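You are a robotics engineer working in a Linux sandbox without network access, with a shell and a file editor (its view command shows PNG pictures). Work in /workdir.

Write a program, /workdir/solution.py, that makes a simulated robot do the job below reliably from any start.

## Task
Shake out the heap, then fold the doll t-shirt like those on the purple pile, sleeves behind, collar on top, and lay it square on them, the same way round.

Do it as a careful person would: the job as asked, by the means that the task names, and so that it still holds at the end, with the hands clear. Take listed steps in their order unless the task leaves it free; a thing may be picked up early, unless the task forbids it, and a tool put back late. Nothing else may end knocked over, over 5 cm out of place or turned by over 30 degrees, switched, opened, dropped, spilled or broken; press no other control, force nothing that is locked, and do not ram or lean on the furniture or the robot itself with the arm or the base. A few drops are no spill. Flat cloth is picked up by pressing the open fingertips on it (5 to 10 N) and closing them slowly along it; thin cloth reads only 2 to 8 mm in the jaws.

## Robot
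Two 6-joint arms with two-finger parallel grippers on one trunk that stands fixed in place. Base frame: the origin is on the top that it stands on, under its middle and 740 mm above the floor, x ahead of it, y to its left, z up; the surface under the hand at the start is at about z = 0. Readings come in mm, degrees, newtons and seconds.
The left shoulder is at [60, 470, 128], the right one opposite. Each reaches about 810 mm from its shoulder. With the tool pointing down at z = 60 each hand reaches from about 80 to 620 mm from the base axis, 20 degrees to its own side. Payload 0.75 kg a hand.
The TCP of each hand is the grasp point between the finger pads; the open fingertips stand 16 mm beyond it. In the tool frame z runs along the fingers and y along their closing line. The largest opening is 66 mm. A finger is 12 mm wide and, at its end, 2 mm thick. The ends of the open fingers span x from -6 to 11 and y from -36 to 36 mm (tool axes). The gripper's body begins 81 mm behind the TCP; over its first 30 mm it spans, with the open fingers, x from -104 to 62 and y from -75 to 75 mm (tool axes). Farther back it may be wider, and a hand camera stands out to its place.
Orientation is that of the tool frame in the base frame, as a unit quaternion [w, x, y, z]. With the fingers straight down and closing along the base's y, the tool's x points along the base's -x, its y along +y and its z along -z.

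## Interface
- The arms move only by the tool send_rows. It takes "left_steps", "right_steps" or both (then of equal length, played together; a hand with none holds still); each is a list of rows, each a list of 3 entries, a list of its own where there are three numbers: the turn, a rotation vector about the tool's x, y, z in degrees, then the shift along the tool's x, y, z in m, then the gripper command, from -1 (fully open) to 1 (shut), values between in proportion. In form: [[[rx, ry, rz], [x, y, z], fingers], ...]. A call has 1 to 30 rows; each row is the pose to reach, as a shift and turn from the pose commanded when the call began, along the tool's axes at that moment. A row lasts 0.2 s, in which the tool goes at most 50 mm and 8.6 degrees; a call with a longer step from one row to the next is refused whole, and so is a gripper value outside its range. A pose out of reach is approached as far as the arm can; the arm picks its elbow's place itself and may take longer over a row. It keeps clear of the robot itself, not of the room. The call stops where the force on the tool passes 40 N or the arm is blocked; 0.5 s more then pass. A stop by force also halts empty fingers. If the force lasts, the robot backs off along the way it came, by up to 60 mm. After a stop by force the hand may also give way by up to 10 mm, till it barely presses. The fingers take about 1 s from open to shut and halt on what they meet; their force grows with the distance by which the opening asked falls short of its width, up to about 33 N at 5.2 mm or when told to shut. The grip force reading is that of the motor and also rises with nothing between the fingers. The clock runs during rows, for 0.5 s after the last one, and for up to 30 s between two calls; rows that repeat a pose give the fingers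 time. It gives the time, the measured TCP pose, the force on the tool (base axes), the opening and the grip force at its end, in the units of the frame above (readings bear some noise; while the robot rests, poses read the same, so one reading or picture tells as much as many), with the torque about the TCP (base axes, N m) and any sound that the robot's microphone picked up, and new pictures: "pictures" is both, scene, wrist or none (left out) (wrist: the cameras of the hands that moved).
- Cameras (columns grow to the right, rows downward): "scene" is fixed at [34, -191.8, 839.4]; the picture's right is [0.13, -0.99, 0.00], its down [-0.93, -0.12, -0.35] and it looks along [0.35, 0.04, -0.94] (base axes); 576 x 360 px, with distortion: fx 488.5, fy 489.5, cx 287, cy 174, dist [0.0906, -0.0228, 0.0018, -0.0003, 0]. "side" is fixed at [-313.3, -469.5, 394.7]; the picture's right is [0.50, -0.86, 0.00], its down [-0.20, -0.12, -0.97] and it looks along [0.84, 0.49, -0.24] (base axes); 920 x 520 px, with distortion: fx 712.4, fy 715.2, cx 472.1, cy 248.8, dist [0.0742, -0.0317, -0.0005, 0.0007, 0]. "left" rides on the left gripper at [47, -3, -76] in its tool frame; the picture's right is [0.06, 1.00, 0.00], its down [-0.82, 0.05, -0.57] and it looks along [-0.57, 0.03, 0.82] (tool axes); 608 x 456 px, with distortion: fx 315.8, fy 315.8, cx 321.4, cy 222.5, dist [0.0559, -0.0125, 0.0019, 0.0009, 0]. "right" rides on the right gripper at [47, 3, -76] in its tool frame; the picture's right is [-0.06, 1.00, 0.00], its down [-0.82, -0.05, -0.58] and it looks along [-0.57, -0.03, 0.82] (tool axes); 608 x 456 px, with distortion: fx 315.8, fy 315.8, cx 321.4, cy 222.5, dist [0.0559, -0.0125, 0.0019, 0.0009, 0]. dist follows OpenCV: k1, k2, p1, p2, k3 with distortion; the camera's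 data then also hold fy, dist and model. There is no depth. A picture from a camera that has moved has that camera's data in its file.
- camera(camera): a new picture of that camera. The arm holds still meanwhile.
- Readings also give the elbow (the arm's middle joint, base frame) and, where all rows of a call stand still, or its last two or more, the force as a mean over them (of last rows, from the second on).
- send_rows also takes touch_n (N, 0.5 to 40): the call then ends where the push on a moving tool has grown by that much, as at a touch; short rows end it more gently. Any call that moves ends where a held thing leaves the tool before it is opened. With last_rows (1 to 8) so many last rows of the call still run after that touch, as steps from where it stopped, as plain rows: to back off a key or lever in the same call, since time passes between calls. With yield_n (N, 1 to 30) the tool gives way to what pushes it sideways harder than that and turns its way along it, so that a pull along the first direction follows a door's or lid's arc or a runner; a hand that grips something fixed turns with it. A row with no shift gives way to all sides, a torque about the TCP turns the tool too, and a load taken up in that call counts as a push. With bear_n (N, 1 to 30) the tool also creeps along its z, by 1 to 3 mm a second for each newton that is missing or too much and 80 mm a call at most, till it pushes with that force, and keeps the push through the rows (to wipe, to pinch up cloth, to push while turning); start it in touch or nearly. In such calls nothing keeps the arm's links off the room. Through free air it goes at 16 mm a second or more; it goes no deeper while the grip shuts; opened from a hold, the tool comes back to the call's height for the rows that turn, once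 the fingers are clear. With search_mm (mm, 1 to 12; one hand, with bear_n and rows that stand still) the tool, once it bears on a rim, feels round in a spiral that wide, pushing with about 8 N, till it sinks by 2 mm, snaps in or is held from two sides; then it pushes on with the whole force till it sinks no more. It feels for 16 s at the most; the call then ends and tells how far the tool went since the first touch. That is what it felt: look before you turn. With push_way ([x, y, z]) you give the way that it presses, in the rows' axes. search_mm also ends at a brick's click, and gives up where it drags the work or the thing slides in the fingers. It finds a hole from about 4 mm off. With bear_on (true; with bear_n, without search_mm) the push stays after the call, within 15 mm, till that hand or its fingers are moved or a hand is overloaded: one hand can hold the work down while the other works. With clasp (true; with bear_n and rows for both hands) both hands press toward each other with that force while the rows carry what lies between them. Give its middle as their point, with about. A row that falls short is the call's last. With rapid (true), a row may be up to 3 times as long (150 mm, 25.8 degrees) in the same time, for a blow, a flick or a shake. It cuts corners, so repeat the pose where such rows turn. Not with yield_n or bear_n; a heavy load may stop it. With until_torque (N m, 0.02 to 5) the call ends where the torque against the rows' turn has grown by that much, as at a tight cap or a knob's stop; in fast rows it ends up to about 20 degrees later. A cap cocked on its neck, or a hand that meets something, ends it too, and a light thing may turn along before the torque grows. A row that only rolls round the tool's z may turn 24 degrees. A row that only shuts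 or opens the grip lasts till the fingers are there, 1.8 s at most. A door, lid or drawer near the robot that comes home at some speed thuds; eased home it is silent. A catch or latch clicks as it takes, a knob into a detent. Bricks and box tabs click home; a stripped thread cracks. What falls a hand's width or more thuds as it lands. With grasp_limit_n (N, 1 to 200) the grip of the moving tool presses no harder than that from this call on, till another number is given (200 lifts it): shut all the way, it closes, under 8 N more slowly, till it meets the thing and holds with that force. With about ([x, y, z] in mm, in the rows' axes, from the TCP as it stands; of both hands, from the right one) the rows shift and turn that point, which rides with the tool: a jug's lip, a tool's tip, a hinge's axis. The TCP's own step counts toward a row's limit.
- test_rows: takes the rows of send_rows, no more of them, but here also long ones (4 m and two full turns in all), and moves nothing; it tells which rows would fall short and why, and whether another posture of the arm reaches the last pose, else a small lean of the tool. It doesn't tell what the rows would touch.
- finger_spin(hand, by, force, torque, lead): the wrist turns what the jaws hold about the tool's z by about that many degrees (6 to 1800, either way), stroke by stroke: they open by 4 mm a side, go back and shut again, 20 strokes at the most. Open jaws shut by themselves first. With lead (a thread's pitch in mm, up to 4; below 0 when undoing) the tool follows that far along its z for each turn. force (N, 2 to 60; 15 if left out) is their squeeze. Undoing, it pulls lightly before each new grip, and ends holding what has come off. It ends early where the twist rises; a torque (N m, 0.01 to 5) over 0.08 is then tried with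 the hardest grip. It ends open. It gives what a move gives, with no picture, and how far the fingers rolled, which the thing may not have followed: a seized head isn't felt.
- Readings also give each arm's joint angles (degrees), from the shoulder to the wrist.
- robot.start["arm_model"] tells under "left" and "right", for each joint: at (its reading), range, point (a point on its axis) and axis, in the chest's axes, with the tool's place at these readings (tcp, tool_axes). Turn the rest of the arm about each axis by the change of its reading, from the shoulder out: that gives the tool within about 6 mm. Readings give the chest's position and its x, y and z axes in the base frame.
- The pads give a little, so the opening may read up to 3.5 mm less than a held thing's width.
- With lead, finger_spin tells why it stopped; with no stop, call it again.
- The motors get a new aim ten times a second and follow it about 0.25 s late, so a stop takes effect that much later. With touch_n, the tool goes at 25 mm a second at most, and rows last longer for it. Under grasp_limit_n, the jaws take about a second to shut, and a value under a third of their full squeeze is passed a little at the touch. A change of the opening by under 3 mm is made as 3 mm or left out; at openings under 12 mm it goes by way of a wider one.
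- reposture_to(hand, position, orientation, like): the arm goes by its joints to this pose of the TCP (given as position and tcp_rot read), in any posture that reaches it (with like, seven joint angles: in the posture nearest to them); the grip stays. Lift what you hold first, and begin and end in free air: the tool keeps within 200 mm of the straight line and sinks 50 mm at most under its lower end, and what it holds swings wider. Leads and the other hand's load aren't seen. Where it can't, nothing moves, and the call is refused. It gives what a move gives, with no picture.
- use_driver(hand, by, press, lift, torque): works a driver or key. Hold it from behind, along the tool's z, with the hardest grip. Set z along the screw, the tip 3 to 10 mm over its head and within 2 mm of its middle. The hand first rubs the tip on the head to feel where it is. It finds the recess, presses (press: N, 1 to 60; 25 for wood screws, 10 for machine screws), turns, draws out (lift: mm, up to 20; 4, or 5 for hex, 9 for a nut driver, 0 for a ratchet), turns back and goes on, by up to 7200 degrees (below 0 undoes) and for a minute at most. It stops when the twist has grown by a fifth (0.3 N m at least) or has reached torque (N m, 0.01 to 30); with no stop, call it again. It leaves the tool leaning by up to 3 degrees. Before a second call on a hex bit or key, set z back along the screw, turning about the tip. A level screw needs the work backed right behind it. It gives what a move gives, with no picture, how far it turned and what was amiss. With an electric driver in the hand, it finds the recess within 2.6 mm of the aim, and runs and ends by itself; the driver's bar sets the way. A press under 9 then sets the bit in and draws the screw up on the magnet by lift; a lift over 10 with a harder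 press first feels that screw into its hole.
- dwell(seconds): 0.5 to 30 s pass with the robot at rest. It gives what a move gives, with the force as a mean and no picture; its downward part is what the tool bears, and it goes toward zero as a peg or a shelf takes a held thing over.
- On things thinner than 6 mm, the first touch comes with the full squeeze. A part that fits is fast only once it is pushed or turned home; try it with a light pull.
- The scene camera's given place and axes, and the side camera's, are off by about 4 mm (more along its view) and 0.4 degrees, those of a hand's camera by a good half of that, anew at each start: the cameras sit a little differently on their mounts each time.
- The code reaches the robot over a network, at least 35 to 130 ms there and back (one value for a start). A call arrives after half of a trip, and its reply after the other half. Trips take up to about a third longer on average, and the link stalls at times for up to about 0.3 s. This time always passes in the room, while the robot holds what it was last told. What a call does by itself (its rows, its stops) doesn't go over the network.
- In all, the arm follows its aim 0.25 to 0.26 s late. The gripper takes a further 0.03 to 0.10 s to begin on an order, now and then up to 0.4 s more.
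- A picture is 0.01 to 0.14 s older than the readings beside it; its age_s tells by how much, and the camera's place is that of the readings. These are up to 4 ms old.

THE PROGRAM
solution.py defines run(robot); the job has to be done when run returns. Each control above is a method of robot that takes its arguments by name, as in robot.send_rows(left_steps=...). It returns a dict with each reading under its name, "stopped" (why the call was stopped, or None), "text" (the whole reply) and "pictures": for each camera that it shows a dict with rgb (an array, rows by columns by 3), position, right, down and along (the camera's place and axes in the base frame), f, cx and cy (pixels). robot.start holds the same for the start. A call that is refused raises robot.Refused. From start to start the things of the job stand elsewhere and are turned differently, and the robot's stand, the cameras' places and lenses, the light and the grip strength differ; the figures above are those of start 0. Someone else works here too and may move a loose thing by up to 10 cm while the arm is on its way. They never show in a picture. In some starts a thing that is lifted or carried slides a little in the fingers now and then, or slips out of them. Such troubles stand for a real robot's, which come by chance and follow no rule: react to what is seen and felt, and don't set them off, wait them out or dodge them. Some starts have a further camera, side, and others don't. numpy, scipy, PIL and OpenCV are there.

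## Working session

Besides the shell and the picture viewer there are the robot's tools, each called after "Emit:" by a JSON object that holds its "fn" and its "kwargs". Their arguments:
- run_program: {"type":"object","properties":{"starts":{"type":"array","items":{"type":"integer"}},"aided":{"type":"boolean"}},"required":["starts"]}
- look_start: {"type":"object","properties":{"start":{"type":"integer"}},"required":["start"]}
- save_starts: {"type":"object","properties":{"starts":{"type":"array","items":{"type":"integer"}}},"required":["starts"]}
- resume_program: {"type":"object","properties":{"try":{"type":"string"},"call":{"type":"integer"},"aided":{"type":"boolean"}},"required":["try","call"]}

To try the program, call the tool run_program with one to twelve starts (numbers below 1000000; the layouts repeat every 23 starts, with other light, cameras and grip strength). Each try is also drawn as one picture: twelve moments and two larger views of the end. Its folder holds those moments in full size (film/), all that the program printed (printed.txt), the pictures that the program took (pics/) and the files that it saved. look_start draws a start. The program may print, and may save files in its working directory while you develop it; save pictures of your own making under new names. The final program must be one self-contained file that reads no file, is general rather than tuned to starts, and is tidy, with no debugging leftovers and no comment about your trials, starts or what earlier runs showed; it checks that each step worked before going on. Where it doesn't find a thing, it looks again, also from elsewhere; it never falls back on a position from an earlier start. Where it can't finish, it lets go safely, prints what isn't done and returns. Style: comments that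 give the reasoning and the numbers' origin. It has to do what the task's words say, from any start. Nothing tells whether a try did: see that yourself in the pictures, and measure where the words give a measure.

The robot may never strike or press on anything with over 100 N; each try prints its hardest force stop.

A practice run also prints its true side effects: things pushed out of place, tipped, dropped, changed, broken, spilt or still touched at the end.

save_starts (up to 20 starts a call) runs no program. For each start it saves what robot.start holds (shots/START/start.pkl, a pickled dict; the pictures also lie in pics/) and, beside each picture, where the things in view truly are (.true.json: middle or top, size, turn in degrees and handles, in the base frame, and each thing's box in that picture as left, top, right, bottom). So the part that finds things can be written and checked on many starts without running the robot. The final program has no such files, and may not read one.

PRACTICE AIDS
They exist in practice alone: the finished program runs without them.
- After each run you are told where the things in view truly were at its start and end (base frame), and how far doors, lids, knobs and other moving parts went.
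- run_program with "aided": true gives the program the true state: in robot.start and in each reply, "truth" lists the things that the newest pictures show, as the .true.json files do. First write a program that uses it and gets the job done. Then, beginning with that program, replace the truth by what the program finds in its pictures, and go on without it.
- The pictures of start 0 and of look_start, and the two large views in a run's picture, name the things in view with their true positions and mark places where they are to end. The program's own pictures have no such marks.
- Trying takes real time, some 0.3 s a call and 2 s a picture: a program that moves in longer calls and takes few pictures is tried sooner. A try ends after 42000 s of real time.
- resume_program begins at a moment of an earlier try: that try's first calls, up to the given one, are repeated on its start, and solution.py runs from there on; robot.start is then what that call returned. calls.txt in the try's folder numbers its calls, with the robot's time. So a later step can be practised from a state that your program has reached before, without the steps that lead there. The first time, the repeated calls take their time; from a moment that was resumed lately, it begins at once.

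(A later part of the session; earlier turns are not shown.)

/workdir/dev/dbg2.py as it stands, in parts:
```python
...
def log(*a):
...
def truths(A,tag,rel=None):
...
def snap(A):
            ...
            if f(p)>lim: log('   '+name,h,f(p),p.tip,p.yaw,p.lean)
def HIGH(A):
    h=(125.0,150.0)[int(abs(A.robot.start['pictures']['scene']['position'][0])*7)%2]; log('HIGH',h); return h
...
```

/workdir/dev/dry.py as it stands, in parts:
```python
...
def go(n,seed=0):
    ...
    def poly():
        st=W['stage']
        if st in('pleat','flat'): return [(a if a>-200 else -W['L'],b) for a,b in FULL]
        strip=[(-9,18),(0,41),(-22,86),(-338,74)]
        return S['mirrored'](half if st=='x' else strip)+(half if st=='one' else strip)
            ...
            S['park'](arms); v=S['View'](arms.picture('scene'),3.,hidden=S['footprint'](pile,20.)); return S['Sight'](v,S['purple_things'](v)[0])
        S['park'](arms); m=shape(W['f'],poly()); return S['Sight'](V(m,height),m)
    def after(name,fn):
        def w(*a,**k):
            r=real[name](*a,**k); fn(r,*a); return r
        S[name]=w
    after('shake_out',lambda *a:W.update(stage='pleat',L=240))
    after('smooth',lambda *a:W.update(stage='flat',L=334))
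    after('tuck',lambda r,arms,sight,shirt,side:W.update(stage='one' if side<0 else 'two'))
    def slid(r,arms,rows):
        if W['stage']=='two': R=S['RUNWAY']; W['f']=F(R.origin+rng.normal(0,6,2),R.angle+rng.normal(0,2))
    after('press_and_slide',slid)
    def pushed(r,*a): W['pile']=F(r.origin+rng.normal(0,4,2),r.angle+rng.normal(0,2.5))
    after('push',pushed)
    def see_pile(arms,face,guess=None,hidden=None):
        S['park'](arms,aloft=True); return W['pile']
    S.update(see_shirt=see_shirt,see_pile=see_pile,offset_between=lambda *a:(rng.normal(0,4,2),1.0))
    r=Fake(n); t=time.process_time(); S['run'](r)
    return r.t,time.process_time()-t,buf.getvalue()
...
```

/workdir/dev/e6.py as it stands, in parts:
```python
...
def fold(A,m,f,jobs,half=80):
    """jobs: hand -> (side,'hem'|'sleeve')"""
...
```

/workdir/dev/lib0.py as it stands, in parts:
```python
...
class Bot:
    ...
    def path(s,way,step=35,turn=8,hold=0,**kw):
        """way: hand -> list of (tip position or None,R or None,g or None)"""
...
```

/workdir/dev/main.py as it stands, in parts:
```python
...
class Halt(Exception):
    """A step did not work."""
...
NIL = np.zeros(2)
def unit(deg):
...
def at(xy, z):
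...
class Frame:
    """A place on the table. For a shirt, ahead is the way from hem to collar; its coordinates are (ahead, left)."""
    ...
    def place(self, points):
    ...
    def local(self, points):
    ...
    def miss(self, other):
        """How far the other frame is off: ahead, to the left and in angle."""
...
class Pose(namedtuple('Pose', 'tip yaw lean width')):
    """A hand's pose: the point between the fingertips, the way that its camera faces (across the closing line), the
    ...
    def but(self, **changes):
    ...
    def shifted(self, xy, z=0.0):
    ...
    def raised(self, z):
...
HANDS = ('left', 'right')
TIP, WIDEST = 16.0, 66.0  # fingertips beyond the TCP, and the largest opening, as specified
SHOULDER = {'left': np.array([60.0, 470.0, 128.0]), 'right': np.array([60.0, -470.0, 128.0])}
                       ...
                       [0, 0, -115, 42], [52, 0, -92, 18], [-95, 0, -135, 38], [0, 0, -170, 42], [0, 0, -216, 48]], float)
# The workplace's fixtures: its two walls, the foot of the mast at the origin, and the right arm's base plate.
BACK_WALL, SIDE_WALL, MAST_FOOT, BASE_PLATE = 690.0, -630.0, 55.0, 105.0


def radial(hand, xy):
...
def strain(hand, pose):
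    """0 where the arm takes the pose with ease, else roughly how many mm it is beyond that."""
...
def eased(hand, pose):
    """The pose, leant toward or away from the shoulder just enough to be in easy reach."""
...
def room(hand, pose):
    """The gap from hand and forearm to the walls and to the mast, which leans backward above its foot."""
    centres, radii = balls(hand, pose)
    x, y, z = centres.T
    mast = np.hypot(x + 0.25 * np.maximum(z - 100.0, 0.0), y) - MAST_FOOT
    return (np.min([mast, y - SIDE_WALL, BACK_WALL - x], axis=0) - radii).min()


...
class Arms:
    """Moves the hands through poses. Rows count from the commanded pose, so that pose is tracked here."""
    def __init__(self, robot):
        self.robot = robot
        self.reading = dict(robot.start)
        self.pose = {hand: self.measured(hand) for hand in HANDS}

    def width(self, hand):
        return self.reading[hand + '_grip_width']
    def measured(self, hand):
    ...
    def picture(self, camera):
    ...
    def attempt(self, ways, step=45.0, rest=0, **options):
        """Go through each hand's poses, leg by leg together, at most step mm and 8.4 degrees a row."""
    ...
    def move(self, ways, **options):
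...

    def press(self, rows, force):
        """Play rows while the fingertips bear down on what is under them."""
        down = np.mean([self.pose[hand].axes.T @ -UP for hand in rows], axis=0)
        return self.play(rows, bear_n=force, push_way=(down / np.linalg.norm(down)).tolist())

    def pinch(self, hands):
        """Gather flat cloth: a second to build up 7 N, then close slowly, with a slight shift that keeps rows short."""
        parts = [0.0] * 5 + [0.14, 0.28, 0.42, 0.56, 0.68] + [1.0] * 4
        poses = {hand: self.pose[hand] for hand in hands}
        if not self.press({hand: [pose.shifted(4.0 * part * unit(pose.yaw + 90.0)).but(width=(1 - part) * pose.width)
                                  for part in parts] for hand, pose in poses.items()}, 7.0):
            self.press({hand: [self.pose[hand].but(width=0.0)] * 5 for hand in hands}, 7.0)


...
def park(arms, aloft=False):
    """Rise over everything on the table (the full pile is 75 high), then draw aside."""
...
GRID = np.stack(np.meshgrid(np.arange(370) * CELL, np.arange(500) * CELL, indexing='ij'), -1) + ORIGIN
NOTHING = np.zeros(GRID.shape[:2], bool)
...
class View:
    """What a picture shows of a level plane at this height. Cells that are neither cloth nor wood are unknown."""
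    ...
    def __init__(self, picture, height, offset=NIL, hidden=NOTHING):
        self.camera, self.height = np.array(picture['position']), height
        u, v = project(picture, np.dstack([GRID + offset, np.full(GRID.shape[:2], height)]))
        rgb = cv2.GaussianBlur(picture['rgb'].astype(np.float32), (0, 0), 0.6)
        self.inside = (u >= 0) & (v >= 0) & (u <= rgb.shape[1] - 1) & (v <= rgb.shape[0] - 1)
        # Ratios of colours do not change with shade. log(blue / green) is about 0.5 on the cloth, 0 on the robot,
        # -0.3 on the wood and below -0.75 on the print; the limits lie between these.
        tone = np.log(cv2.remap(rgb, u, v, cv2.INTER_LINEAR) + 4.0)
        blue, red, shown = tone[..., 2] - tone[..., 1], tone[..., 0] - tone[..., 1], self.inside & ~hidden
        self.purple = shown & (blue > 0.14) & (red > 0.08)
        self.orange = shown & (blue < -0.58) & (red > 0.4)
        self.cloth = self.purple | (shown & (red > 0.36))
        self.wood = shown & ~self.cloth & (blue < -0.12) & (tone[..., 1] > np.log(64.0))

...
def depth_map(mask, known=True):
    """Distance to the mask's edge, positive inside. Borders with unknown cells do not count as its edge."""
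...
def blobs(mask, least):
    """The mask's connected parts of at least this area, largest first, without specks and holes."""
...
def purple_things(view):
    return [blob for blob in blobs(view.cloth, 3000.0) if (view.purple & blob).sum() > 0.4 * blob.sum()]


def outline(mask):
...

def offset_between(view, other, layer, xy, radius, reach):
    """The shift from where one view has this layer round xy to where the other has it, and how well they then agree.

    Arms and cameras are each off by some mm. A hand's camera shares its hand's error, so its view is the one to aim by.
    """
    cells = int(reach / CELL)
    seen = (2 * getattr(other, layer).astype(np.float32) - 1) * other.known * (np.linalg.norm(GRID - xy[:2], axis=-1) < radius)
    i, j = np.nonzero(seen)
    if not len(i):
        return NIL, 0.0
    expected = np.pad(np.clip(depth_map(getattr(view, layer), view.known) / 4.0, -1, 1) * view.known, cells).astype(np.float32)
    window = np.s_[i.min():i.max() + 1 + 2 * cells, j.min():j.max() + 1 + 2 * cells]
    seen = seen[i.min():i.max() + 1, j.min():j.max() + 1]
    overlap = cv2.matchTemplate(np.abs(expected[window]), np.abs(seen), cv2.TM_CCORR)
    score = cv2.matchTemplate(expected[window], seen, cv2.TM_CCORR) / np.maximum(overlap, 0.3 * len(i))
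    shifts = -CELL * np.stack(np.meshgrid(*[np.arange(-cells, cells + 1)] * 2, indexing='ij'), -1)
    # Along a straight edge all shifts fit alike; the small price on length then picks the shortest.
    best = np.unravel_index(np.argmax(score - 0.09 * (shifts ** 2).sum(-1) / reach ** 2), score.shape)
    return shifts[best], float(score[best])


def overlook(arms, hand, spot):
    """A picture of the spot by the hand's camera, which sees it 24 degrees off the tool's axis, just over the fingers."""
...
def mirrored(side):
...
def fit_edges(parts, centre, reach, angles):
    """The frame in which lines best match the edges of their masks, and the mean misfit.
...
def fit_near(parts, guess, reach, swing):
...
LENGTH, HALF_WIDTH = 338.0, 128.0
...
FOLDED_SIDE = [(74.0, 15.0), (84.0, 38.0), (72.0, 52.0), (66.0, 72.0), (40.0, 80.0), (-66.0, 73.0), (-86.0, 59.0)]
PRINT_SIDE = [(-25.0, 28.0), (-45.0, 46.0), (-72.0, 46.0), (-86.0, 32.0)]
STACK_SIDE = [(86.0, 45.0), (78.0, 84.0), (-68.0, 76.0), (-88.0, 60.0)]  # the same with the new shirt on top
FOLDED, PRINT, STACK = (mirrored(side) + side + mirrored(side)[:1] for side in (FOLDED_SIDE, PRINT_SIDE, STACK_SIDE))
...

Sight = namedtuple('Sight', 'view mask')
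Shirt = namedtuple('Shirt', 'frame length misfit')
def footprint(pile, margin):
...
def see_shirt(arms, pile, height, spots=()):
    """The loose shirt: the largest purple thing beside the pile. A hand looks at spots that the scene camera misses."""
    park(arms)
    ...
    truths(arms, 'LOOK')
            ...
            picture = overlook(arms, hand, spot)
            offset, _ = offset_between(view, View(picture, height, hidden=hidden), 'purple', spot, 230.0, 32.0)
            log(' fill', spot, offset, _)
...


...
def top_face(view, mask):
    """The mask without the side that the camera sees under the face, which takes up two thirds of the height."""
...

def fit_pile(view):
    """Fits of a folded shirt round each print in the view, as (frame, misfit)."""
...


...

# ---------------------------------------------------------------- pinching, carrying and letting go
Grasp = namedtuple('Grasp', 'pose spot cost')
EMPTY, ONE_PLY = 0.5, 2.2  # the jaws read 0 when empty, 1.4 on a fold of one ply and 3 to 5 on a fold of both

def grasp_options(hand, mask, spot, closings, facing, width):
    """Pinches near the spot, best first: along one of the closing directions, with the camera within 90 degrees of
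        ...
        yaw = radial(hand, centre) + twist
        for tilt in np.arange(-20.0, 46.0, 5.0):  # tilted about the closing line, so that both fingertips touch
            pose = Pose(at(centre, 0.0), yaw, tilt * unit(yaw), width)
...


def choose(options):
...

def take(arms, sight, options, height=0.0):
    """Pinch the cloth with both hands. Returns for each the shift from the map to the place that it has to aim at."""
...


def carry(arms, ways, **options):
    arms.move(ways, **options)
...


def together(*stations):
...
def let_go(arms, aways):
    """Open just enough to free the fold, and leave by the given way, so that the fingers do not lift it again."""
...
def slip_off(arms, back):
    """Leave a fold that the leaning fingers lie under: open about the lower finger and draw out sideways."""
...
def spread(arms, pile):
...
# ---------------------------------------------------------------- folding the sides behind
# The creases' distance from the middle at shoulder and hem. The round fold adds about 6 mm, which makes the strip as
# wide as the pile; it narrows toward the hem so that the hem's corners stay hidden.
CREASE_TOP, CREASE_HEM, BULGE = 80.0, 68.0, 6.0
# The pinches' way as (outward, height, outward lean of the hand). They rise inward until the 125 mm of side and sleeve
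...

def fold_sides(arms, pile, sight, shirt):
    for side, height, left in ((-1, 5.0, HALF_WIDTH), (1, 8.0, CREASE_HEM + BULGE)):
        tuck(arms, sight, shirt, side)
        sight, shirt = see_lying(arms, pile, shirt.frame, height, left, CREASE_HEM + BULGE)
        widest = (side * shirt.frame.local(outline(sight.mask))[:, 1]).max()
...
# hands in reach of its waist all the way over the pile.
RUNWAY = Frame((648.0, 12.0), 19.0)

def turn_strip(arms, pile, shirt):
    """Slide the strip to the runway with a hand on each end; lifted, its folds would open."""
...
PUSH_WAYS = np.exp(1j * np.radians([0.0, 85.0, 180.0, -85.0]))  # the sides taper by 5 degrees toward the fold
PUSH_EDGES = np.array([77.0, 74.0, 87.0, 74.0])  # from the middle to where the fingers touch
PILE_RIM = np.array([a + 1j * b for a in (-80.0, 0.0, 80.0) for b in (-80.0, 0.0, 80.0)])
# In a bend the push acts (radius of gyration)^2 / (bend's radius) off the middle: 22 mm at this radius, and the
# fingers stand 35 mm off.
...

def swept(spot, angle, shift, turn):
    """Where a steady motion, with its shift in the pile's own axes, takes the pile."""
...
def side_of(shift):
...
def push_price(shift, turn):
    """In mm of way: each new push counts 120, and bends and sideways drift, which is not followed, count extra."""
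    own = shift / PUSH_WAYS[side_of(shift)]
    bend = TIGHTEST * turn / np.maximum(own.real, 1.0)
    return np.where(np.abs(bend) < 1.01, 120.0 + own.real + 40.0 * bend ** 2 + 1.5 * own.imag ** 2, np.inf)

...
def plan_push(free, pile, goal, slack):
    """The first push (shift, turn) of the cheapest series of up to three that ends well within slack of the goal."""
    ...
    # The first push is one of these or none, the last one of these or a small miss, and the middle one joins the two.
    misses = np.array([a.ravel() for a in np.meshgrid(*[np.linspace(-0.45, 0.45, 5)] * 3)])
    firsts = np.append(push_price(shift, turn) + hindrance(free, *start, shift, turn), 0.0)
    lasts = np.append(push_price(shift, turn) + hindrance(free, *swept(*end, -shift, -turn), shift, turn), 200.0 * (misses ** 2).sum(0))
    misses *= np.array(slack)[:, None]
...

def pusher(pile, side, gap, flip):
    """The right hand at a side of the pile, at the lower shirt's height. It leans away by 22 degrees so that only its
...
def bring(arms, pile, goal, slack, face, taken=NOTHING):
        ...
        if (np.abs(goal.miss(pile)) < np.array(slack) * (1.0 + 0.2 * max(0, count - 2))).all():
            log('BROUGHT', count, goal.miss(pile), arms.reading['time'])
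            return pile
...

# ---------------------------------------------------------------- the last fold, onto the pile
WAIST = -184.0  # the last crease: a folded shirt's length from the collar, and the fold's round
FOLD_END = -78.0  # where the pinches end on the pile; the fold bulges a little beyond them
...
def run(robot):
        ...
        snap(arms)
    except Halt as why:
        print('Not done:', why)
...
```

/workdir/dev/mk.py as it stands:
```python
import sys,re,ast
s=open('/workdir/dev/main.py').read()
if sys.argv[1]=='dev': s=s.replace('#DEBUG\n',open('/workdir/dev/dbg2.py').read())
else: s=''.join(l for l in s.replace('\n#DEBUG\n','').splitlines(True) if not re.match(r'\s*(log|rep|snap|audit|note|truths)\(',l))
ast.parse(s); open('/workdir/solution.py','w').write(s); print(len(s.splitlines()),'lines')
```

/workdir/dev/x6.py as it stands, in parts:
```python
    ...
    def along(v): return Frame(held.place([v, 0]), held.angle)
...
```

View /workdir/runs/031_start100/film.png

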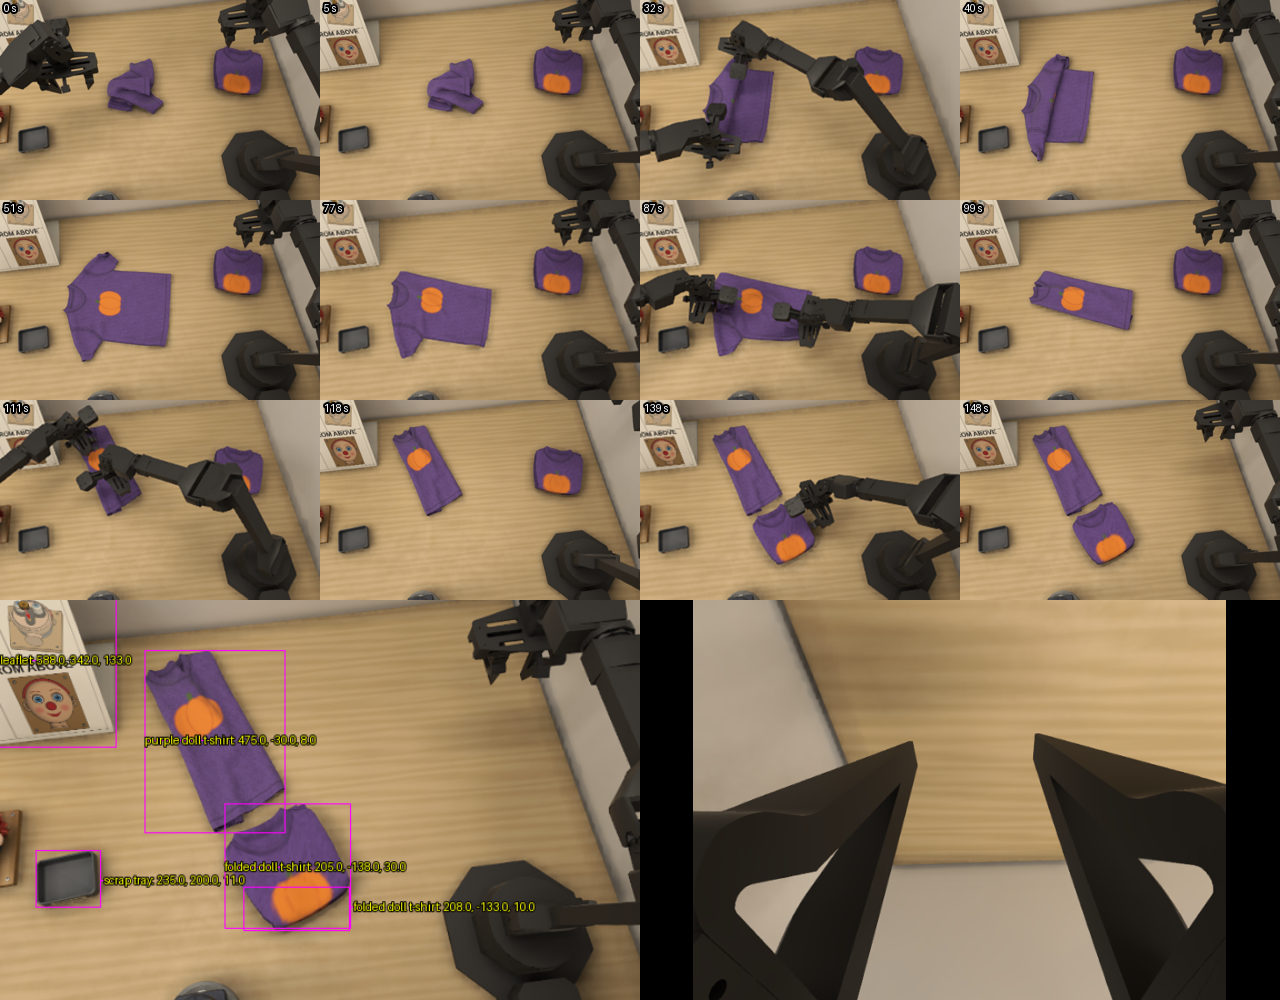

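```bash
cd /workdir && cp dev/main.py dev/main_031.py && python3 - <<'E'
s=open('dev/main.py').read()
def rep(a,b,n=1):
    global s
    assert s.count(a)>=1,a
    s=s.replace(a,b)
def between(a,b,new):
    global s
    i=s.index(a); j=s.index(b,i); s=s[:i]+new+s[j:]
# fixtures
rep('''# The workplace's fixtures: its two walls, the foot of the mast at the origin, and the right arm's base plate.
BACK_WALL, SIDE_WALL, MAST_FOOT, BASE_PLATE = 690.0, -630.0, 55.0, 105.0
''','''# The workplace's fixtures: its two walls, the foot of the mast at the origin, the right arm's base plate, and the near
# corner of the leaflet, which leans on the back wall at 54 degrees.
BACK_WALL, SIDE_WALL, MAST_FOOT, BASE_PLATE, LEAFLET = 690.0, -630.0, 55.0, 105.0, (490.0, 122.0)
''')
rep('''    """The gap from hand and forearm to the walls and to the mast, which leans backward above its foot."""''','''    """The gap from hand and forearm to the fixtures. The mast leans backward above its foot."""''')
rep('''    return (np.min([mast, y - SIDE_WALL, BACK_WALL - x], axis=0) - radii).min()''','''    leaflet = np.maximum(0.81 * (LEAFLET[0] - x) + 0.59 * z, LEAFLET[1] - y)
    return (np.min([mast, leaflet, y - SIDE_WALL, BACK_WALL - x], axis=0) - radii).min()''')
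rep('''        self.pose = {hand: self.measured(hand) for hand in HANDS}
''','''        self.pose = {hand: self.measured(hand) for hand in HANDS}
        self.offset = {hand: NIL for hand in HANDS}  # from a place on the scene camera's map to where the hand finds it
''')
rep('''    def press(self, rows, force):''','''    def settle(self, hands):
        """The soft joints stop some mm short of a pose: ask for as much more as they are off."""
        self.move({hand: [self.pose[hand].shifted(np.clip(self.pose[hand].tip - self.measured(hand).tip, -12, 12))] for hand in hands})

    def press(self, rows, force):''')
rep('''pose.shifted(4.0 * part * unit(pose.yaw + 90.0))''','''pose.shifted((4.0 * part - 2.0) * unit(pose.yaw + 90.0))''')
# colours
rep('''        # -0.3 on the wood and below -0.75 on the print; the limits lie between these.''','''        # -0.3 on the wood and below -0.5 on the print; log(red / blue) is 0.5 on the wood and over 0.9 on the print.''')
rep("self.orange = shown & (blue < -0.58) & (red > 0.4)","self.orange = shown & (blue < -0.42) & (red - blue > 0.84)")
rep("self.cloth = self.purple | (shown & (red > 0.36))","self.cloth = self.purple | self.orange | (shown & (red > 0.36))")
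rep('''def offset_between(view, other, layer, xy, radius, reach):
    """The shift from where one view has this layer round xy''','''def offset_between(view, other, xy, radius, reach):
    """The shift from where one view has the purple round xy''')
rep("getattr(other, layer).astype","other.purple.astype"); rep("getattr(view, layer)","view.purple"); rep("'purple', spot, 230.0","spot, 230.0")
# patterns
between("STACK_SIDE = ","Sight = namedtuple",'''Look = namedtuple('Look', 'face rim mark')  # the height of the top face's rim, its outline and the print's
PILE = Look(33.0, *(mirrored(side) + side + mirrored(side)[:1] for side in (FOLDED_SIDE, PRINT_SIDE)))
STACK_FACE = 60.0  # with the new shirt on it

''')
between("def fit_pile(view):","# ---------------------------------------------------------------- pinching",'''def fit_pile(view, look):
    """Fits of the look round each print in the view, as (frame, misfit)."""
    for mark in blobs(view.orange, 1200.0):  # a quarter of a print
        near = view.cloth & (np.linalg.norm(GRID - GRID[mark].mean(0), axis=-1) < 190.0)
        if (view.purple & near).sum() > mark.sum():
            known = view.wood | near
            yield fit_edges([(top_face(view, near), known, look.rim), (mark, known, look.mark)], GRID[near].mean(0), 63.0,
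                            np.arange(0.0, 360.0, 6.0))


def see_pile(arms, look, guess=None, hidden=NOTHING):
    """The pile by the scene camera or, where that shows too little of it, by the right hand's: first from over the
    guess, then from over three spots that cover the arm's reach between them."""
    park(arms, aloft=True)
    for spot in [None] + ([guess.origin] if guess else []) + [(350.0, -440.0), (350.0, -280.0), (520.0, -420.0)]:
        view = View(arms.picture('scene') if spot is None else overlook(arms, 'right', np.array(spot)), look.face, hidden=hidden)
        pile, misfit = min(fit_pile(view, look), key=lambda fit: fit[1], default=(None, np.inf))
        log('PILE', *(() if pile is None else (pile.origin, pile.angle, misfit, view.known[footprint(pile, 0.0)].mean())))
        truths(arms, ' rel', pile)
        if misfit < 7.0 and view.known[footprint(pile, 0.0)].mean() > 0.65:
            return pile
    raise Halt('the pile is not to be seen')


def learn_look(arms, pile):
    """The look of the pile with the new shirt on it, by which it is followed from now on."""
    park(arms, aloft=True)
    view = View(arms.picture('scene'), STACK_FACE, hidden=~footprint(pile, 90.0))
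    things, marks = purple_things(view), blobs(view.orange, 1200.0)
    if not things or not marks:
        raise Halt('the folded shirt is not to be seen')
    lines = []
    for mask in (top_face(view, things[0]), marks[0]):
        corners = cv2.approxPolyDP(pile.local(outline(mask)).astype(np.float32), 3.0, True)[:, 0]
        corners = corners[::1 if cv2.contourArea(corners, oriented=True) > 0 else -1]
        lines.append(np.vstack([corners, corners[:1]]))
    log('STACK', lines[0].astype(int).tolist())
    return Look(STACK_FACE, *lines)


''')
# take
rep("for tilt in np.arange(-20.0, 46.0, 5.0):","for tilt in np.arange(-35.0, 51.0, 5.0):")
rep("EMPTY, ONE_PLY = 0.5, 2.2  # the jaws read 0 when empty, 1.4 on a fold of one ply and 3 to 5 on a fold of both","# The jaws read 0 when empty, 1.4 on a fold of one ply, 3 to 5 on one of front and back, and 6 to 8 with a flap as well.\nEMPTY, TWO_PLIES, FOUR_PLIES = 0.5, 2.2, 5.3")
between("def take(arms","def carry(",'''def take(arms, sight, options, plies=TWO_PLIES, height=0.0):
    """Pinch the cloth with both hands, again where they hold too little. Returns where on the map they hold it."""
    grasps = choose(options)
    log(' grasp', [(hand, g.pose.tip[:2], round(g.pose.yaw), g.pose.lean) for hand, g in grasps.items()])
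    arms.move({hand: [grasp.pose.raised(95.0), grasp.pose.raised(35.0 + height)] for hand, grasp in grasps.items()})
    aims = {}
    for hand, (pose, _, _) in grasps.items():
        if pose.lean @ unit(pose.yaw) < 27.0:  # tilted more, the camera looks too flat, and the last offset serves
            offset, match = offset_between(sight.view, View(arms.picture(hand), sight.view.height), pose.tip, 60.0, 24.0)
            log(' offset', hand, offset, match * 100)
            if match < 0.6:
                raise Halt('the shirt is no longer where it was seen')
            arms.offset[hand] = offset
        # Under the press the soft arm slides outward and along its lean.
        aims[hand] = pose.shifted(arms.offset[hand] - 2.0 * unit(radial(hand, pose.tip)) - 0.1 * pose.lean)
    for enough in (plies, plies, EMPTY):
        arms.move({hand: [aim.raised(16.0 + height)] for hand, aim in aims.items()})
        arms.settle(aims)
        arms.move({hand: [arms.pose[hand].raised(-6.0)] for hand in aims})
        arms.pinch(aims)
        rep(arms, 'pinch', aims)
        log('  miss', [arms.measured(hand).tip[:2] - arms.offset[hand] - grasps[hand].pose.tip[:2] for hand in aims])
        aims = {hand: aim for hand, aim in aims.items() if arms.width(hand) < enough}
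        if not aims:
            return {hand: arms.measured(hand).tip[:2] - arms.offset[hand] for hand in HANDS}
        for hand, aim in aims.items():  # wider, and toward the cloth's edge, where its plies join
            closing = unit(aim.yaw + 90.0)
            nudge = np.clip((grasps[hand].spot - grasps[hand].pose.tip[:2]) @ closing, -5.0, 5.0)
            aims[hand] = aim.shifted(nudge * closing).but(width=aim.width + 6.0)
        opened = {hand: arms.pose[hand].but(width=aim.width) for hand, aim in aims.items()}
        arms.move({hand: [opened[hand].raised(10.0), opened[hand].raised(30.0), aim.raised(30.0 + height)] for hand, aim in aims.items()})
    raise Halt('the fingers closed empty')


''')
rep('''        arms.move({hand: [aim.raised(16.0 + height)] for hand, aim in aims.items()})
        arms.settle(aims)
        arms.move({hand: [arms.pose[hand].raised(-6.0)] for hand in aims})
''','''        arms.move({hand: [aim.raised(18.0 + height)] for hand, aim in aims.items()})
        arms.settle(aims, -8.0)
''')
rep('''    def settle(self, hands):
        """The soft joints stop some mm short of a pose: ask for as much more as they are off."""
        self.move({hand: [self.pose[hand].shifted(np.clip(self.pose[hand].tip - self.measured(hand).tip, -12, 12))] for hand in hands})
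''','''    def settle(self, hands, rise):
        """The soft joints stop some mm short of a pose: ask for as much more as they are off, on the way to this rise."""
        lags = {hand: np.clip(self.pose[hand].tip - self.measured(hand).tip, -12, 12) for hand in hands}
        self.move({hand: [self.pose[hand].shifted(lag, rise)] for hand, lag in lags.items()})
''')
# tucks
between("# The creases' distance","def fold_sides",'''# The creases' distance from the middle at shoulder and hem. The strip is then a little narrower than the pile, as its
# shoulders spread again in the last fold.
CREASE_TOP, CREASE_HEM = 75.0, 76.0


def tuck(arms, sight, shirt, side, top):
    """Fold one side (1 left, -1 right) under, by two pinches on the crease, closed across it.

    The pinches rise inward to the top, where side and sleeve hang free, then sink outward, so that this flap trails
    and comes to lie underneath. They end just beyond where they began, which draws the body flat.
    """
    frame = shirt.frame
    out = side * frame.left
    spots = {'left': (-42.0, side * CREASE_TOP), 'right': (18.0 - shirt.length, side * CREASE_HEM)}
    grips = take(arms, sight, {hand: grasp_options(hand, sight.mask, frame.place(spots[hand]), [frame.angle + 90.0], facing, 40.0)
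                               for hand, facing in zip(HANDS, (frame.angle - 180.0, frame.angle))})
    log(' from', frame.local(grips['left']), frame.local(grips['right']))
    held = dict(arms.pose)

    def station(outward, z, roll):  # the hands draw apart to keep the crease taut, and roll over with the fold
        return {hand: held[hand].but(tip=at(grips[hand] + arms.offset[hand] + apart * frame.ahead + outward * out, z),
                                     lean=held[hand].lean - roll * out)
                for hand, apart in zip(HANDS, (3.0, -3.0 - max(0.0, LENGTH - shirt.length)))}

    carry(arms, together(station(-30, 40, 0), station(-0.9 * top, 0.85 * top, 10), station(-top - 10, top, 25)), step=25)
    carry(arms, together(station(-0.8 * top, 0.85 * top, 30), station(-40, 58, 40), station(-10, 26, 45), station(4, 17, 45)), step=20)
    rep(arms, 'tucked')
    slip_off(arms, out)


''')
rep('''    for side, height, left in ((-1, 5.0, HALF_WIDTH), (1, 8.0, CREASE_HEM + BULGE)):
        tuck(arms, sight, shirt, side)
''','''    # The sleeves reach 128 beyond the creases. The second lift stays that low, so that the first fold stays down.
    for side, top, height, left in ((-1, 140.0, 5.0, HALF_WIDTH), (1, 125.0, 8.0, CREASE_HEM)):
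        tuck(arms, sight, shirt, side, top)
''')
rep("CREASE_HEM + BULGE","CREASE_HEM")
rep("RUNWAY = Frame((648.0, 12.0), 19.0)","RUNWAY = Frame((654.0, 34.0), 32.0)")
# pushing
between("# In a bend the push acts","def swept",'''PUSH_PRICES = np.array([420.0, 120.0, 220.0, 120.0])  # in mm of way; fingers can wedge under the fold or miss the collar
# In a bend the push has to act (radius of gyration)^2 / (bend's radius) off the middle: 42 mm at this radius. The
# fingers stand 35 mm to each side of the hand, which then goes 20 mm off the middle.
TIGHTEST, OFF_CENTRE = 190.0, 20.0
PUSH_HEIGHT = 12.0  # the middle of the lower shirt


''')
rep('''    """In mm of way: each new push counts 120, and bends and sideways drift, which is not followed, count extra."""''','''    """Bends, and sideways drift, which is not followed, count extra."""''')
rep("120.0 + own.real + 40.0 * bend ** 2","PUSH_PRICES[side_of(shift)] + own.real + 60.0 * bend ** 2")
rep("np.linspace(-0.45, 0.45, 5)","np.linspace(-0.5, 0.5, 5)")
rep("200.0 * (misses ** 2).sum(0))","np.where((misses ** 2).sum(0) < 0.4, 300.0 * (misses ** 2).sum(0), np.inf))")
between("def pusher(","# ---------------------------------------------------------------- the last fold",'''def pusher(pile, side, bend, gap, flip):
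    """The right hand at a side of the pile. It leans away so that only its tips touch; by the wall it has to lean over
    the pile instead, and then stands farther off."""
    way = Frame(pile.origin, pile.angle + np.degrees(np.angle(PUSH_WAYS[side])))
    for tilt in np.arange(25.0, -31.0, -3.0):
        stand_off = gap and max(gap + 0.5 * min(tilt, 0.0), 24.0 - 0.3 * tilt)
        back = PUSH_EDGES[side] + stand_off + (11.0 if flip % 360 else 6.0)  # the fingertips' faces, as specified
        pose = Pose(at(way.place([-back, -OFF_CENTRE * bend]), PUSH_HEIGHT), way.angle + flip, tilt * way.ahead, WIDEST)
        if room('right', pose) > 4 and strain('right', pose) == 0:
            break
    return pose


def push(arms, pile, shift, turn, top):
    """One push on a pile of this height. Returns where the pile should now be."""
    side, bend = int(side_of(shift)), np.clip(TIGHTEST * turn / abs(shift), -1.0, 1.0)
    parts = np.linspace(0.0, 1.0, int(max(abs(shift) / 20.0, abs(np.degrees(turn)) / 4.0)) + 2)
    frames = [Frame((spot.real, spot.imag), np.degrees(angle))
              for spot, angle in zip(*swept(complex(*pile.origin), np.radians(pile.angle), parts * shift, parts * turn))]

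    def way(flip):
        return [pusher(frames[0], side, bend, 38.0, flip)] + [pusher(frame, side, bend, 0.0, flip) for frame in frames]

    def awkwardness(flip):  # the hand may face the pile or away from it
        poses = way(flip)
        twist = max(abs(pose.yaw - radial('right', pose.tip)) for pose in poses)
        upright = sum(25.0 - pose.lean @ unit(pose.yaw - flip) for pose in (poses[0], poses[-1]))
        return 0.1 * twist + 5.0 * max(0.0, twist - 145.0) + 3.0 * max(0.0, -room('right', poses[0])) + upright

    flip = min((0.0, 180.0, -180.0), key=awkwardness)
    first, *poses = way(flip)
    arms.move({'right': [first.raised(top + 45.0), first.raised(top)]})
    lift, reached = 4.0, pile
    if arms.attempt({'right': [first.raised(lift)]}, step=20) and arms.measured('right').tip[2] < 29.0:  # not on top of it
        rep(arms, ' down', ['right'])
        for leg in np.array_split(np.arange(len(poses)), len(poses) // 5 + 1):  # the arm sags differently along the way
            lift = np.clip(lift + 0.7 * (PUSH_HEIGHT - arms.measured('right').tip[2]), -4.0, 16.0)
            if not arms.attempt({'right': [poses[k].raised(lift) for k in leg]}, step=25):
                break
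            reached = frames[leg[-1]]
            log('  z', arms.measured('right').tip[2])
    log('   tilt', first.lean @ unit(first.yaw - flip), 'flip', flip, 'to', frames[-1].origin, frames[-1].angle)
    clear = arms.pose['right'].shifted(-18.0 * unit(arms.pose['right'].yaw - flip))
    arms.move({'right': [clear, clear.raised(top + 30.0)]}, step=30)
    return reached


def bring(arms, pile, look, goal, slack, taken=NOTHING):
    """Push the pile, round the cells that are taken, till it is seen within slack (ahead, left, angle) of the goal."""
    x, y = GRID[..., 0], GRID[..., 1]
    free = depth_map(~(taken | (y < SIDE_WALL) | (x > BACK_WALL) | (np.hypot(x, y) < MAST_FOOT)
                       | (np.linalg.norm(GRID - SHOULDER['right'][:2], axis=-1) < BASE_PLATE)))
    hidden = depth_map(taken) > -12.0  # seen at the pile's height, things on the table shift by up to 12 mm
    for patience in (1.0, 1.0, 1.1, 1.2, 1.3, 1.4, 1.4, 1.4):
        if np.linalg.norm(goal.miss(pile) / slack) < patience:
            log('BROUGHT', patience, goal.miss(pile), arms.reading['time'])
            return pile
        guess = push(arms, pile, *plan_push(free, pile, goal, slack), look.face + 18.0)
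        pile = see_pile(arms, look, guess, hidden)
    raise Halt('the pile could not be pushed into place')


''')
between("WAIST = -184.0","    except Halt as why:",'''WAIST = -183.0  # the last crease: a folded shirt's length from the collar, and the fold's round
FOLD_END = -72.0  # where the pinches end on the pile; the fold bulges 15 beyond them
RIDGE = 125.0  # high enough to draw the hem up over the pile's edge rather than against it, and keep its end trailing


def halve_onto(arms, sight, shirt, pile):
    """Lift the strip at the waist and draw it over the pile: the hem half trails underneath, the collar half on top."""
    edge = shirt.frame.local(outline(sight.mask))
    band = edge[np.abs(edge[:, 0] - WAIST) < 10.0][:, 1]
    waist = Frame(shirt.frame.place([WAIST, (band.min() + band.max()) / 2]), shirt.frame.angle)
    half = max(np.ptp(band) / 2 - 28.0, 42.0)  # far enough in to hold the flaps as well
    grips = take(arms, sight, {hand: grasp_options(hand, sight.mask, waist.place([0.0, left]), [waist.angle], waist.angle - 90.0, 44.0)
                               for hand, left in zip(HANDS, (half, -half))}, FOUR_PLIES, 8.0)
    grips, held = {hand: waist.local(grip) for hand, grip in grips.items()}, dict(arms.pose)
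    log(' band', band.min(), band.max(), 'grips', grips['left'], grips['right'])

    def station(part, z, roll=0.0):
        # The hands come into line with the pile early, so that the cloth has time to follow. They spread by a tenth to
        # keep the crease taut, and roll back at the end to lay the pinched ridge down.
        ahead, left, angle = pile.miss(waist)
        astray = max(0.0, 1.0 - 2.0 * part)
        now = Frame(pile.place([ahead + part * (FOLD_END - ahead), astray * left]), pile.angle + astray * angle)
        turn = Frame(NIL, now.angle - waist.angle)
        return {hand: eased(hand, Pose(at(now.place(grips[hand] * [1.0, 1.1]) + arms.offset[hand], z), pose.yaw + turn.angle,
                                       turn.place(pose.lean) + roll * now.ahead, 0.0)) for hand, pose in held.items()}

    carry(arms, together(station(0.04, 32.0), station(0.22, 0.8 * RIDGE), station(0.45, RIDGE)), step=22)
    snap(arms)
    carry(arms, together(station(0.75, RIDGE)), step=22, rest=1)
    snap(arms)
    # The trailing cloth may take the top shirt along. Its fold end still shows beyond the hands.
    view = View(arms.picture('scene'), PILE.face, hidden=pile.local(GRID)[..., 0] > -40.0)
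    rear, print_rear = (side[-2:] + mirrored(side[-2:]) for side in (FOLDED_SIDE, PRINT_SIDE))
    moved, misfit = fit_near([(top_face(view, view.cloth), view.known, [(-45.0, 74.0)] + rear + [(-45.0, -74.0)]),
                              (view.orange, view.known, print_rear)], pile, 35.0, 6.0)
    log('MID', pile.miss(moved), misfit)
    truths(arms, ' rel', pile)
    if misfit < 3.6:
        pile = Frame(pile.place([min(pile.miss(moved)[0], 0.0), 0.0]), pile.angle)
    roll = max(np.arange(-15.0, 31.0, 5.0), key=lambda roll: roll + sum(
        10.0 * (min(room(hand, pose) - 5.0, 0.0) - strain(hand, pose)) for hand, pose in station(1.0, 62.0, roll).items()))
    carry(arms, together(station(0.88, 88.0, roll), station(0.97, 68.0, roll)), step=20)
    lags = {hand: arms.pose[hand].tip - arms.measured(hand).tip for hand in HANDS}
    carry(arms, {hand: [pose.shifted(lags[hand])] for hand, pose in station(1.0, 62.0, roll).items()}, step=20)
    rep(arms, 'dragged')
    log(' roll', roll, 'ends', [pile.local(arms.measured(hand).tip[:2] - arms.offset[hand]) for hand in HANDS])
    snap(arms)
    let_go(arms, {hand: -0.5 * pile.ahead for hand in HANDS})
    return pile


def run(robot):
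    arms = Arms(robot)
    try:
        pile = see_pile(arms, PILE)
        sight, shirt = turn_strip(arms, pile, fold_sides(arms, pile, *spread(arms, pile)))
        snap(arms)
        hidden = depth_map(sight.mask) > -12.0
        home = see_pile(arms, PILE, pile, hidden)
        stage = Frame(shirt.frame.place([-shirt.length - 114.0, 0.0]), shirt.frame.angle)
        pile = bring(arms, home, PILE, stage, (26.0, 24.0, 10.0), sight.mask)
        pile = halve_onto(arms, sight, shirt, pile)
        look = learn_look(arms, pile)
        truths(arms, 'LAID')
        snap(arms)
        bring(arms, pile, look, home, (26.0, 26.0, 17.0))
        park(arms, aloft=True)
        truths(arms, 'END')
        snap(arms)
''')
open('dev/main.py','w').write(s)
d=open('dev/dry.py').read()
d=d.replace("def see_pile(arms,face,guess=None,hidden=None)","def see_pile(arms,look,guess=None,hidden=None)").replace("S.update(see_shirt=see_shirt,","S.update(learn_look=lambda arms,pile:(S['park'](arms,aloft=True),S['PILE']._replace(face=60.))[1],see_shirt=see_shirt,")
d=d.replace("strip=[(-9,18),(0,41),(-22,86),(-338,74)]","strip=[(-9,18),(0,41),(-22,78),(-338,75)]").replace("'BROUGHT'","'BROUGHT',' roll','plan'")
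open('dev/dry.py','w').write(d)
g=open('dev/dbg2.py').read(); g=g[:g.index('def HIGH')]+g[g.index('PILES='):]; open('dev/dbg2.py','w').write(g)
E
python3 dev/mk.py dev && python3 dev/dry.py v 1 | cut -c1-170 | grep -v -E "offset|  z |miss"
```

```text
1021 linesTraceback (most recent call last):
  File "/workdir/dev/dry.py", line 39, in <module>
    t,c,L=go(n); print('==',n,round(t),'s cpu',round(c))
          ~~^^^
  File "/workdir/dev/dry.py", line 35, in go
    r=Fake(n); t=time.process_time(); S['run'](r)
                                      ~~~~~~~~^^^
  File "solution.py", line 1004, in run
    sight, shirt = turn_strip(arms, pile, fold_sides(arms, pile, *spread(arms, pile)))
                                          ~~~~~~~~~~^^^^^^^^^^^^^^^^^^^^^^^^^^^^^^^^^
  File "solution.py", line 795, in fold_sides
    tuck(arms, sight, shirt, side, top)
    ~~~~^^^^^^^^^^^^^^^^^^^^^^^^^^^^^^^
  File "/workdir/dev/dry.py", line 22, in w
    r=real[name](*a,**k); fn(r,*a); return r
                          ~~^^^^^^
TypeError: go.<locals>.<lambda>() takes 5 positional arguments but 6 were given
```

```bash
cd /workdir && sed -i 's/lambda r,arms,sight,shirt,side:/lambda r,arms,sight,shirt,side,*a:/' dev/dry.py && python3 dev/dry.py v 1 | cut -c1-170 | grep -v -E "offset|  z |miss" | tail -32; seq 0 22 | xargs -P 2 -n 12 python3 dev/dry.py q 2>&1 | awk '/^==/{printf "\n%s %s:",$2,$3;next}{printf "|%s",$0}' | sed -E 's/ +/ /g; s/plan [0-9.]+ //g; s/, /,/g; s/ends \[[^|]*//; s/BROUGHT/B/g; s/(\([0-9],[0-9-]+,[0-9-]+\)),\([^]]*\]/\1../g' | cut -c1-330
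```

```text
Not done: the two hands cannot both reach the shirt
== 1 133 s cpu 3
 grasp [('left', ([ 312, -122]), -39, ([ 19, -16])), ('right', ([ 418, -276]), -9, ([ 5, -1]))]
pinch t=13.2 | l [ 305 -113    3] e=[0 0 7] w=3 | r [ 418 -277    3] e=[0 0 7] w=3
shaken t=23.0 | l [320 127 387] e=[0 0 7] w=3 | r [ 320 -217  387] e=[0 0 7] w=3
laid t=29.0 | l [150  52  19] e=[0 0 7] w=3 | r [490 -39  19] e=[0 0 7] w=3
lying [346 105] 77.0 0.9 | [ 289 -130] 76.0 0.9 | 76.4 241.8
slid t=43.2 | l [340  78  10] e=[0 0 7] w=62.0 | r [ 269 -216   10] e=[0 0 7] w=62.0
lying [348 104] 76.4 0.8 | [ 266 -223] 76.4 0.8 | 75.9 336.4
 grasp [('left', ([410,  45]), -104, ([-1, -5])), ('right', ([ 344, -224]), 76, ([ 2, 10]))]
pinch t=55.2 | l [413  48  10] e=[0 0 7] w=3 | r [ 341 -225   10] e=[0 0 7] w=3
 from [-40 -75] [-321  -73]
tucked t=61.2 | l [418  50  24] e=[0 0 7] w=3 | r [ 344 -231   24] e=[0 0 7] w=3
lying [346 104] 76.9 0.8 | [ 265 -226] 75.9 0.7 | 76.2 339.3
 widest 80.3
 grasp [('left', ([263,  81]), -104, ([-1, -5])), ('right', ([ 195, -190]), 76, ([ 2, 10]))]
pinch t=75.0 | l [267  80  10] e=[0 0 7] w=3 | r [ 192 -194   10] e=[0 0 7] w=3
 from [-40  74] [-324   78]
tucked t=80.6 | l [263  83  24] e=[0 0 7] w=3 | r [ 187 -196   24] e=[0 0 7] w=3
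lying [348 104] 76.2 0.7 | [ 265 -226] 76.2 0.7 | 75.9 339.9
 widest 78.7
slid t=98.0 | l [601   1  18] e=[0 0 7] w=30.0 | r [ 417 -114   12] e=[0 0 7] w=30.0
lying [658  36] 32.0 0.7 | [ 368 -143] 31.0 0.7 | 31.6 340.3
  plan 720.9 [(2, 115, 8), (1, 236, 44)]
 down t=108.4 | r [ 526 -513   23] e=[0 0 7] w=66.0
   tilt 16.0 flip -180.0 to [ 288 -432] -13.3
  plan 395.8 [(1, 236, 44)]
 down t=119.8 | r [ 260 -549   23] e=[0 0 7] w=66.0
   tilt 4.0 flip 0.0 to [ 271 -203] 31.6
BROUGHT 1.1 [2 5 3] 129.8
HALT the two hands cannot both reach the shirt

|Not done: the two hands cannot both reach the shirt
12 123:| [(1,260,20)]|B 1.0 [-12 2 -1] 120.0|HALT the two hands cannot both reach the shirt
13 185:| [(1,162,24)..| [(1,170,-24)]|B 1.1 [5 6 4] 132.0| roll 15.0 | [(3,331,-6)]|B 1.0 [ 5 6 -4] 183.8|Not done: the two hands cannot both reach the shirt
14 133:| [(2,115,17)..| [(1,222,38)]|B 1.1 [-6 -1 -2] 129.8|HALT the two hands cannot both reach the shirt|Not done: the two hands cannot both reach the shirt
15 122:| [(1,180,29)]|B 1.0 [-5 -2 -4] 118.8|HALT the two hands cannot both reach the shirt|Not done: the two hands cannot both reach the shirt
16 144:| NEAR 13.8 [315 -45 19] [ 462 -138 97]| [(2,102,15)..| [(3,29,6)..| [(1,210,37)]|B 1.2 [-13 -1 -0] 140.4|HALT the two hands cannot both reach the shirt|Not done: the two hands cannot both reach the shirt
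17 122:| [(1,229,42)]|B 1.0 [ 9 -7 5] 119.0|HALT the two hands cannot both reach the shirt|Not done: the two hands cannot both reach the shirt
18 134:| [(1,136,41)..| [(1,135,-15)]|B 1.1 [ 8 -1 3] 131.2|HALT the two hands cannot both reach the shirt|Not done: the two hands cannot both reach the shirt
19 135:| [(1,189,15)..| [(1,137,-11)]|B 1.1 [-7 -3 3] 131.6|HALT the two hands cannot both reach the shirt|Not done: the two hands cannot both reach the shirt
20 131:| [(2,82,18)..| [(1,162,36)]|B 1.1 [ 2 -7 0] 128.2|HALT the two hands cannot both reach the shirt|Not done: the two hands cannot both reach the shirt
21 133:| [(2,97,14)..| [(1,146,43)]|B 1.1 [12 -7 3] 130.2|HALT the two hands cannot both reach the shirt
22 194:| [(1,110,-12)..| [(1,114,16)]|B 1.1 [-10 5 -0] 130.8| roll 10.0 | [(3,115,-26)..| [(3,111,19)]|B 1.1 [12 8 -6] 193.4|Not done: the two hands cannot both reach the shirt
0 135:| NEAR 19.7 [329 -48 19] [ 472 -150 99]| [(1,94,-19)..| [(1,188,29)]|B 1.1 [ 3 -5 1] 131.6|HALT the two hands cannot both reach the shirt|Not done: the two hands cannot both reach the shirt
1 133:| [(2,115,8)..| [(1,236,44)]|B 1.1 [2 5 3] 129.8|HALT the two hands cannot both reach the shirt|Not done: the two hands cannot both reach the shirt
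2 133:| [(1,136,-10)..| [(1,103,30)]|B 1.1 [-5 1 -1] 129.4|HALT the two hands cannot both reach the shirt|Not done: the two hands cannot both reach the shirt
3 133:| [(1,136,0)..| [(1,114,23)]|B 1.1 [ 6 -1 -1] 130.0|HALT the two hands cannot both reach the shirt|Not done: the two hands cannot both reach the shirt
4 134:| NEAR 19.3 [253 -87 19] [ 396 -195 83]| [(1,204,48)..| [(1,60,1)]|B 1.1 [-1 3 -0] 131.0|HALT the two hands cannot both reach the shirt
5 182:| [(1,162,36)..| [(1,95,-3)]|B 1.1 [ 2 -1 -1] 131.6| roll 15.0 | [(3,255,-30)]|B 1.0 [-0 -1 -2] 181.0|Not done: the two hands cannot both reach the shirt
6 133:| ROOM right -1.8 [ 134 -157 37] 67.2 [45 -8]| [(2,69,5)..| [(1,200,47)]|B 1.1 [4 2 1] 129.8|HALT the two hands cannot both reach the shirt|Not done: the two hands cannot both reach the shirt
7 134:| [(1,124,16)..| [(1,134,-15)]|B 1.1 [-8 -3 -1] 130.8|HALT the two hands cannot both reach the shirt|Not done: the two hands cannot both reach the shirt
8 133:| [(2,82,0)..| [(1,244,48)]|B 1.1 [-9 -6 -2] 129.8|HALT the two hands cannot both reach the shirt|Not done: the two hands cannot both reach the shirt
9 133:| [(1,127,19)..| [(1,91,-13)]|B 1.1 [-3 -5 6] 130.0|HALT the two hands cannot both reach the shirt
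10 196:| [(2,97,14)..| [(1,284,40)]|B 1.1 [ 1 -0 4] 131.6| roll 10.0 | [(3,97,7)..| [(3,253,-63)]|B 1.1 [ 3 0 -5] 194.6|Not done: the two hands cannot both reach the shirt
11 133:| [(2,97,7)..| [(1,225,47)]|B 1.1 [ 7 -10 -4] 130.2|HALT the two hands cannot both reach the shirt
```

```bash
cd /workdir && cat > dev/t5.py <<'E'
import sys; sys.path.insert(0,'/workdir/dev')
from fake import *
F=S['Frame']; P=S['Pose']; u=S['unit']; at=S['at']
w=F(S['RUNWAY'].place([-183,0]),32)
for face in (-90,90):
  print('right faces',face)
  for tl in (35,40,45,50):
    L=P(at(w.place([0,47]),0),w.angle-90,tl*u(w.angle-90),44); o=f'left {tl} strain {S["strain"]("left",L.raised(3)):.0f} room {S["room"]("left",L):.0f}: '
    for tr in (15,20,25,30,35,40,45,50):
        R=P(at(w.place([0,-47]),0),w.angle+face,tr*u(w.angle+90),44); o+=f'{tr}:{S["clearance"](L,R):.0f}/{S["strain"]("right",R.raised(3)):.0f} '
    print(o)
E
python3 dev/t5.py
```

```text
right faces -90
left 35 strain 0 room 37: 15:36/19 20:42/19 25:48/21 30:56/25 35:64/32 40:72/54 45:81/79 50:85/106 
left 40 strain 0 room 31: 15:47/19 20:53/19 25:60/21 30:68/25 35:76/32 40:84/54 45:85/79 50:86/106 
left 45 strain 18 room 28: 15:57/19 20:64/19 25:72/21 30:80/25 35:84/32 40:85/54 45:86/79 50:87/106 
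left 50 strain 61 room 27: 15:68/19 20:75/19 25:82/21 30:83/25 35:85/32 40:86/54 45:87/79 50:89/106 
right faces 90
left 35 strain 0 room 37: 15:-38/19 20:-25/19 25:-11/21 30:3/25 35:17/32 40:32/40 45:46/59 50:60/80 
left 40 strain 0 room 31: 15:-24/19 20:-11/19 25:3/21 30:17/25 35:32/32 40:46/40 45:60/59 50:74/80 
left 45 strain 18 room 28: 15:-10/19 20:3/19 25:17/21 30:32/25 35:46/32 40:60/40 45:75/59 50:87/80 
left 50 strain 61 room 27: 15:4/19 20:17/19 25:31/21 30:46/25 35:60/32 40:74/40 45:87/59 50:89/80 
```

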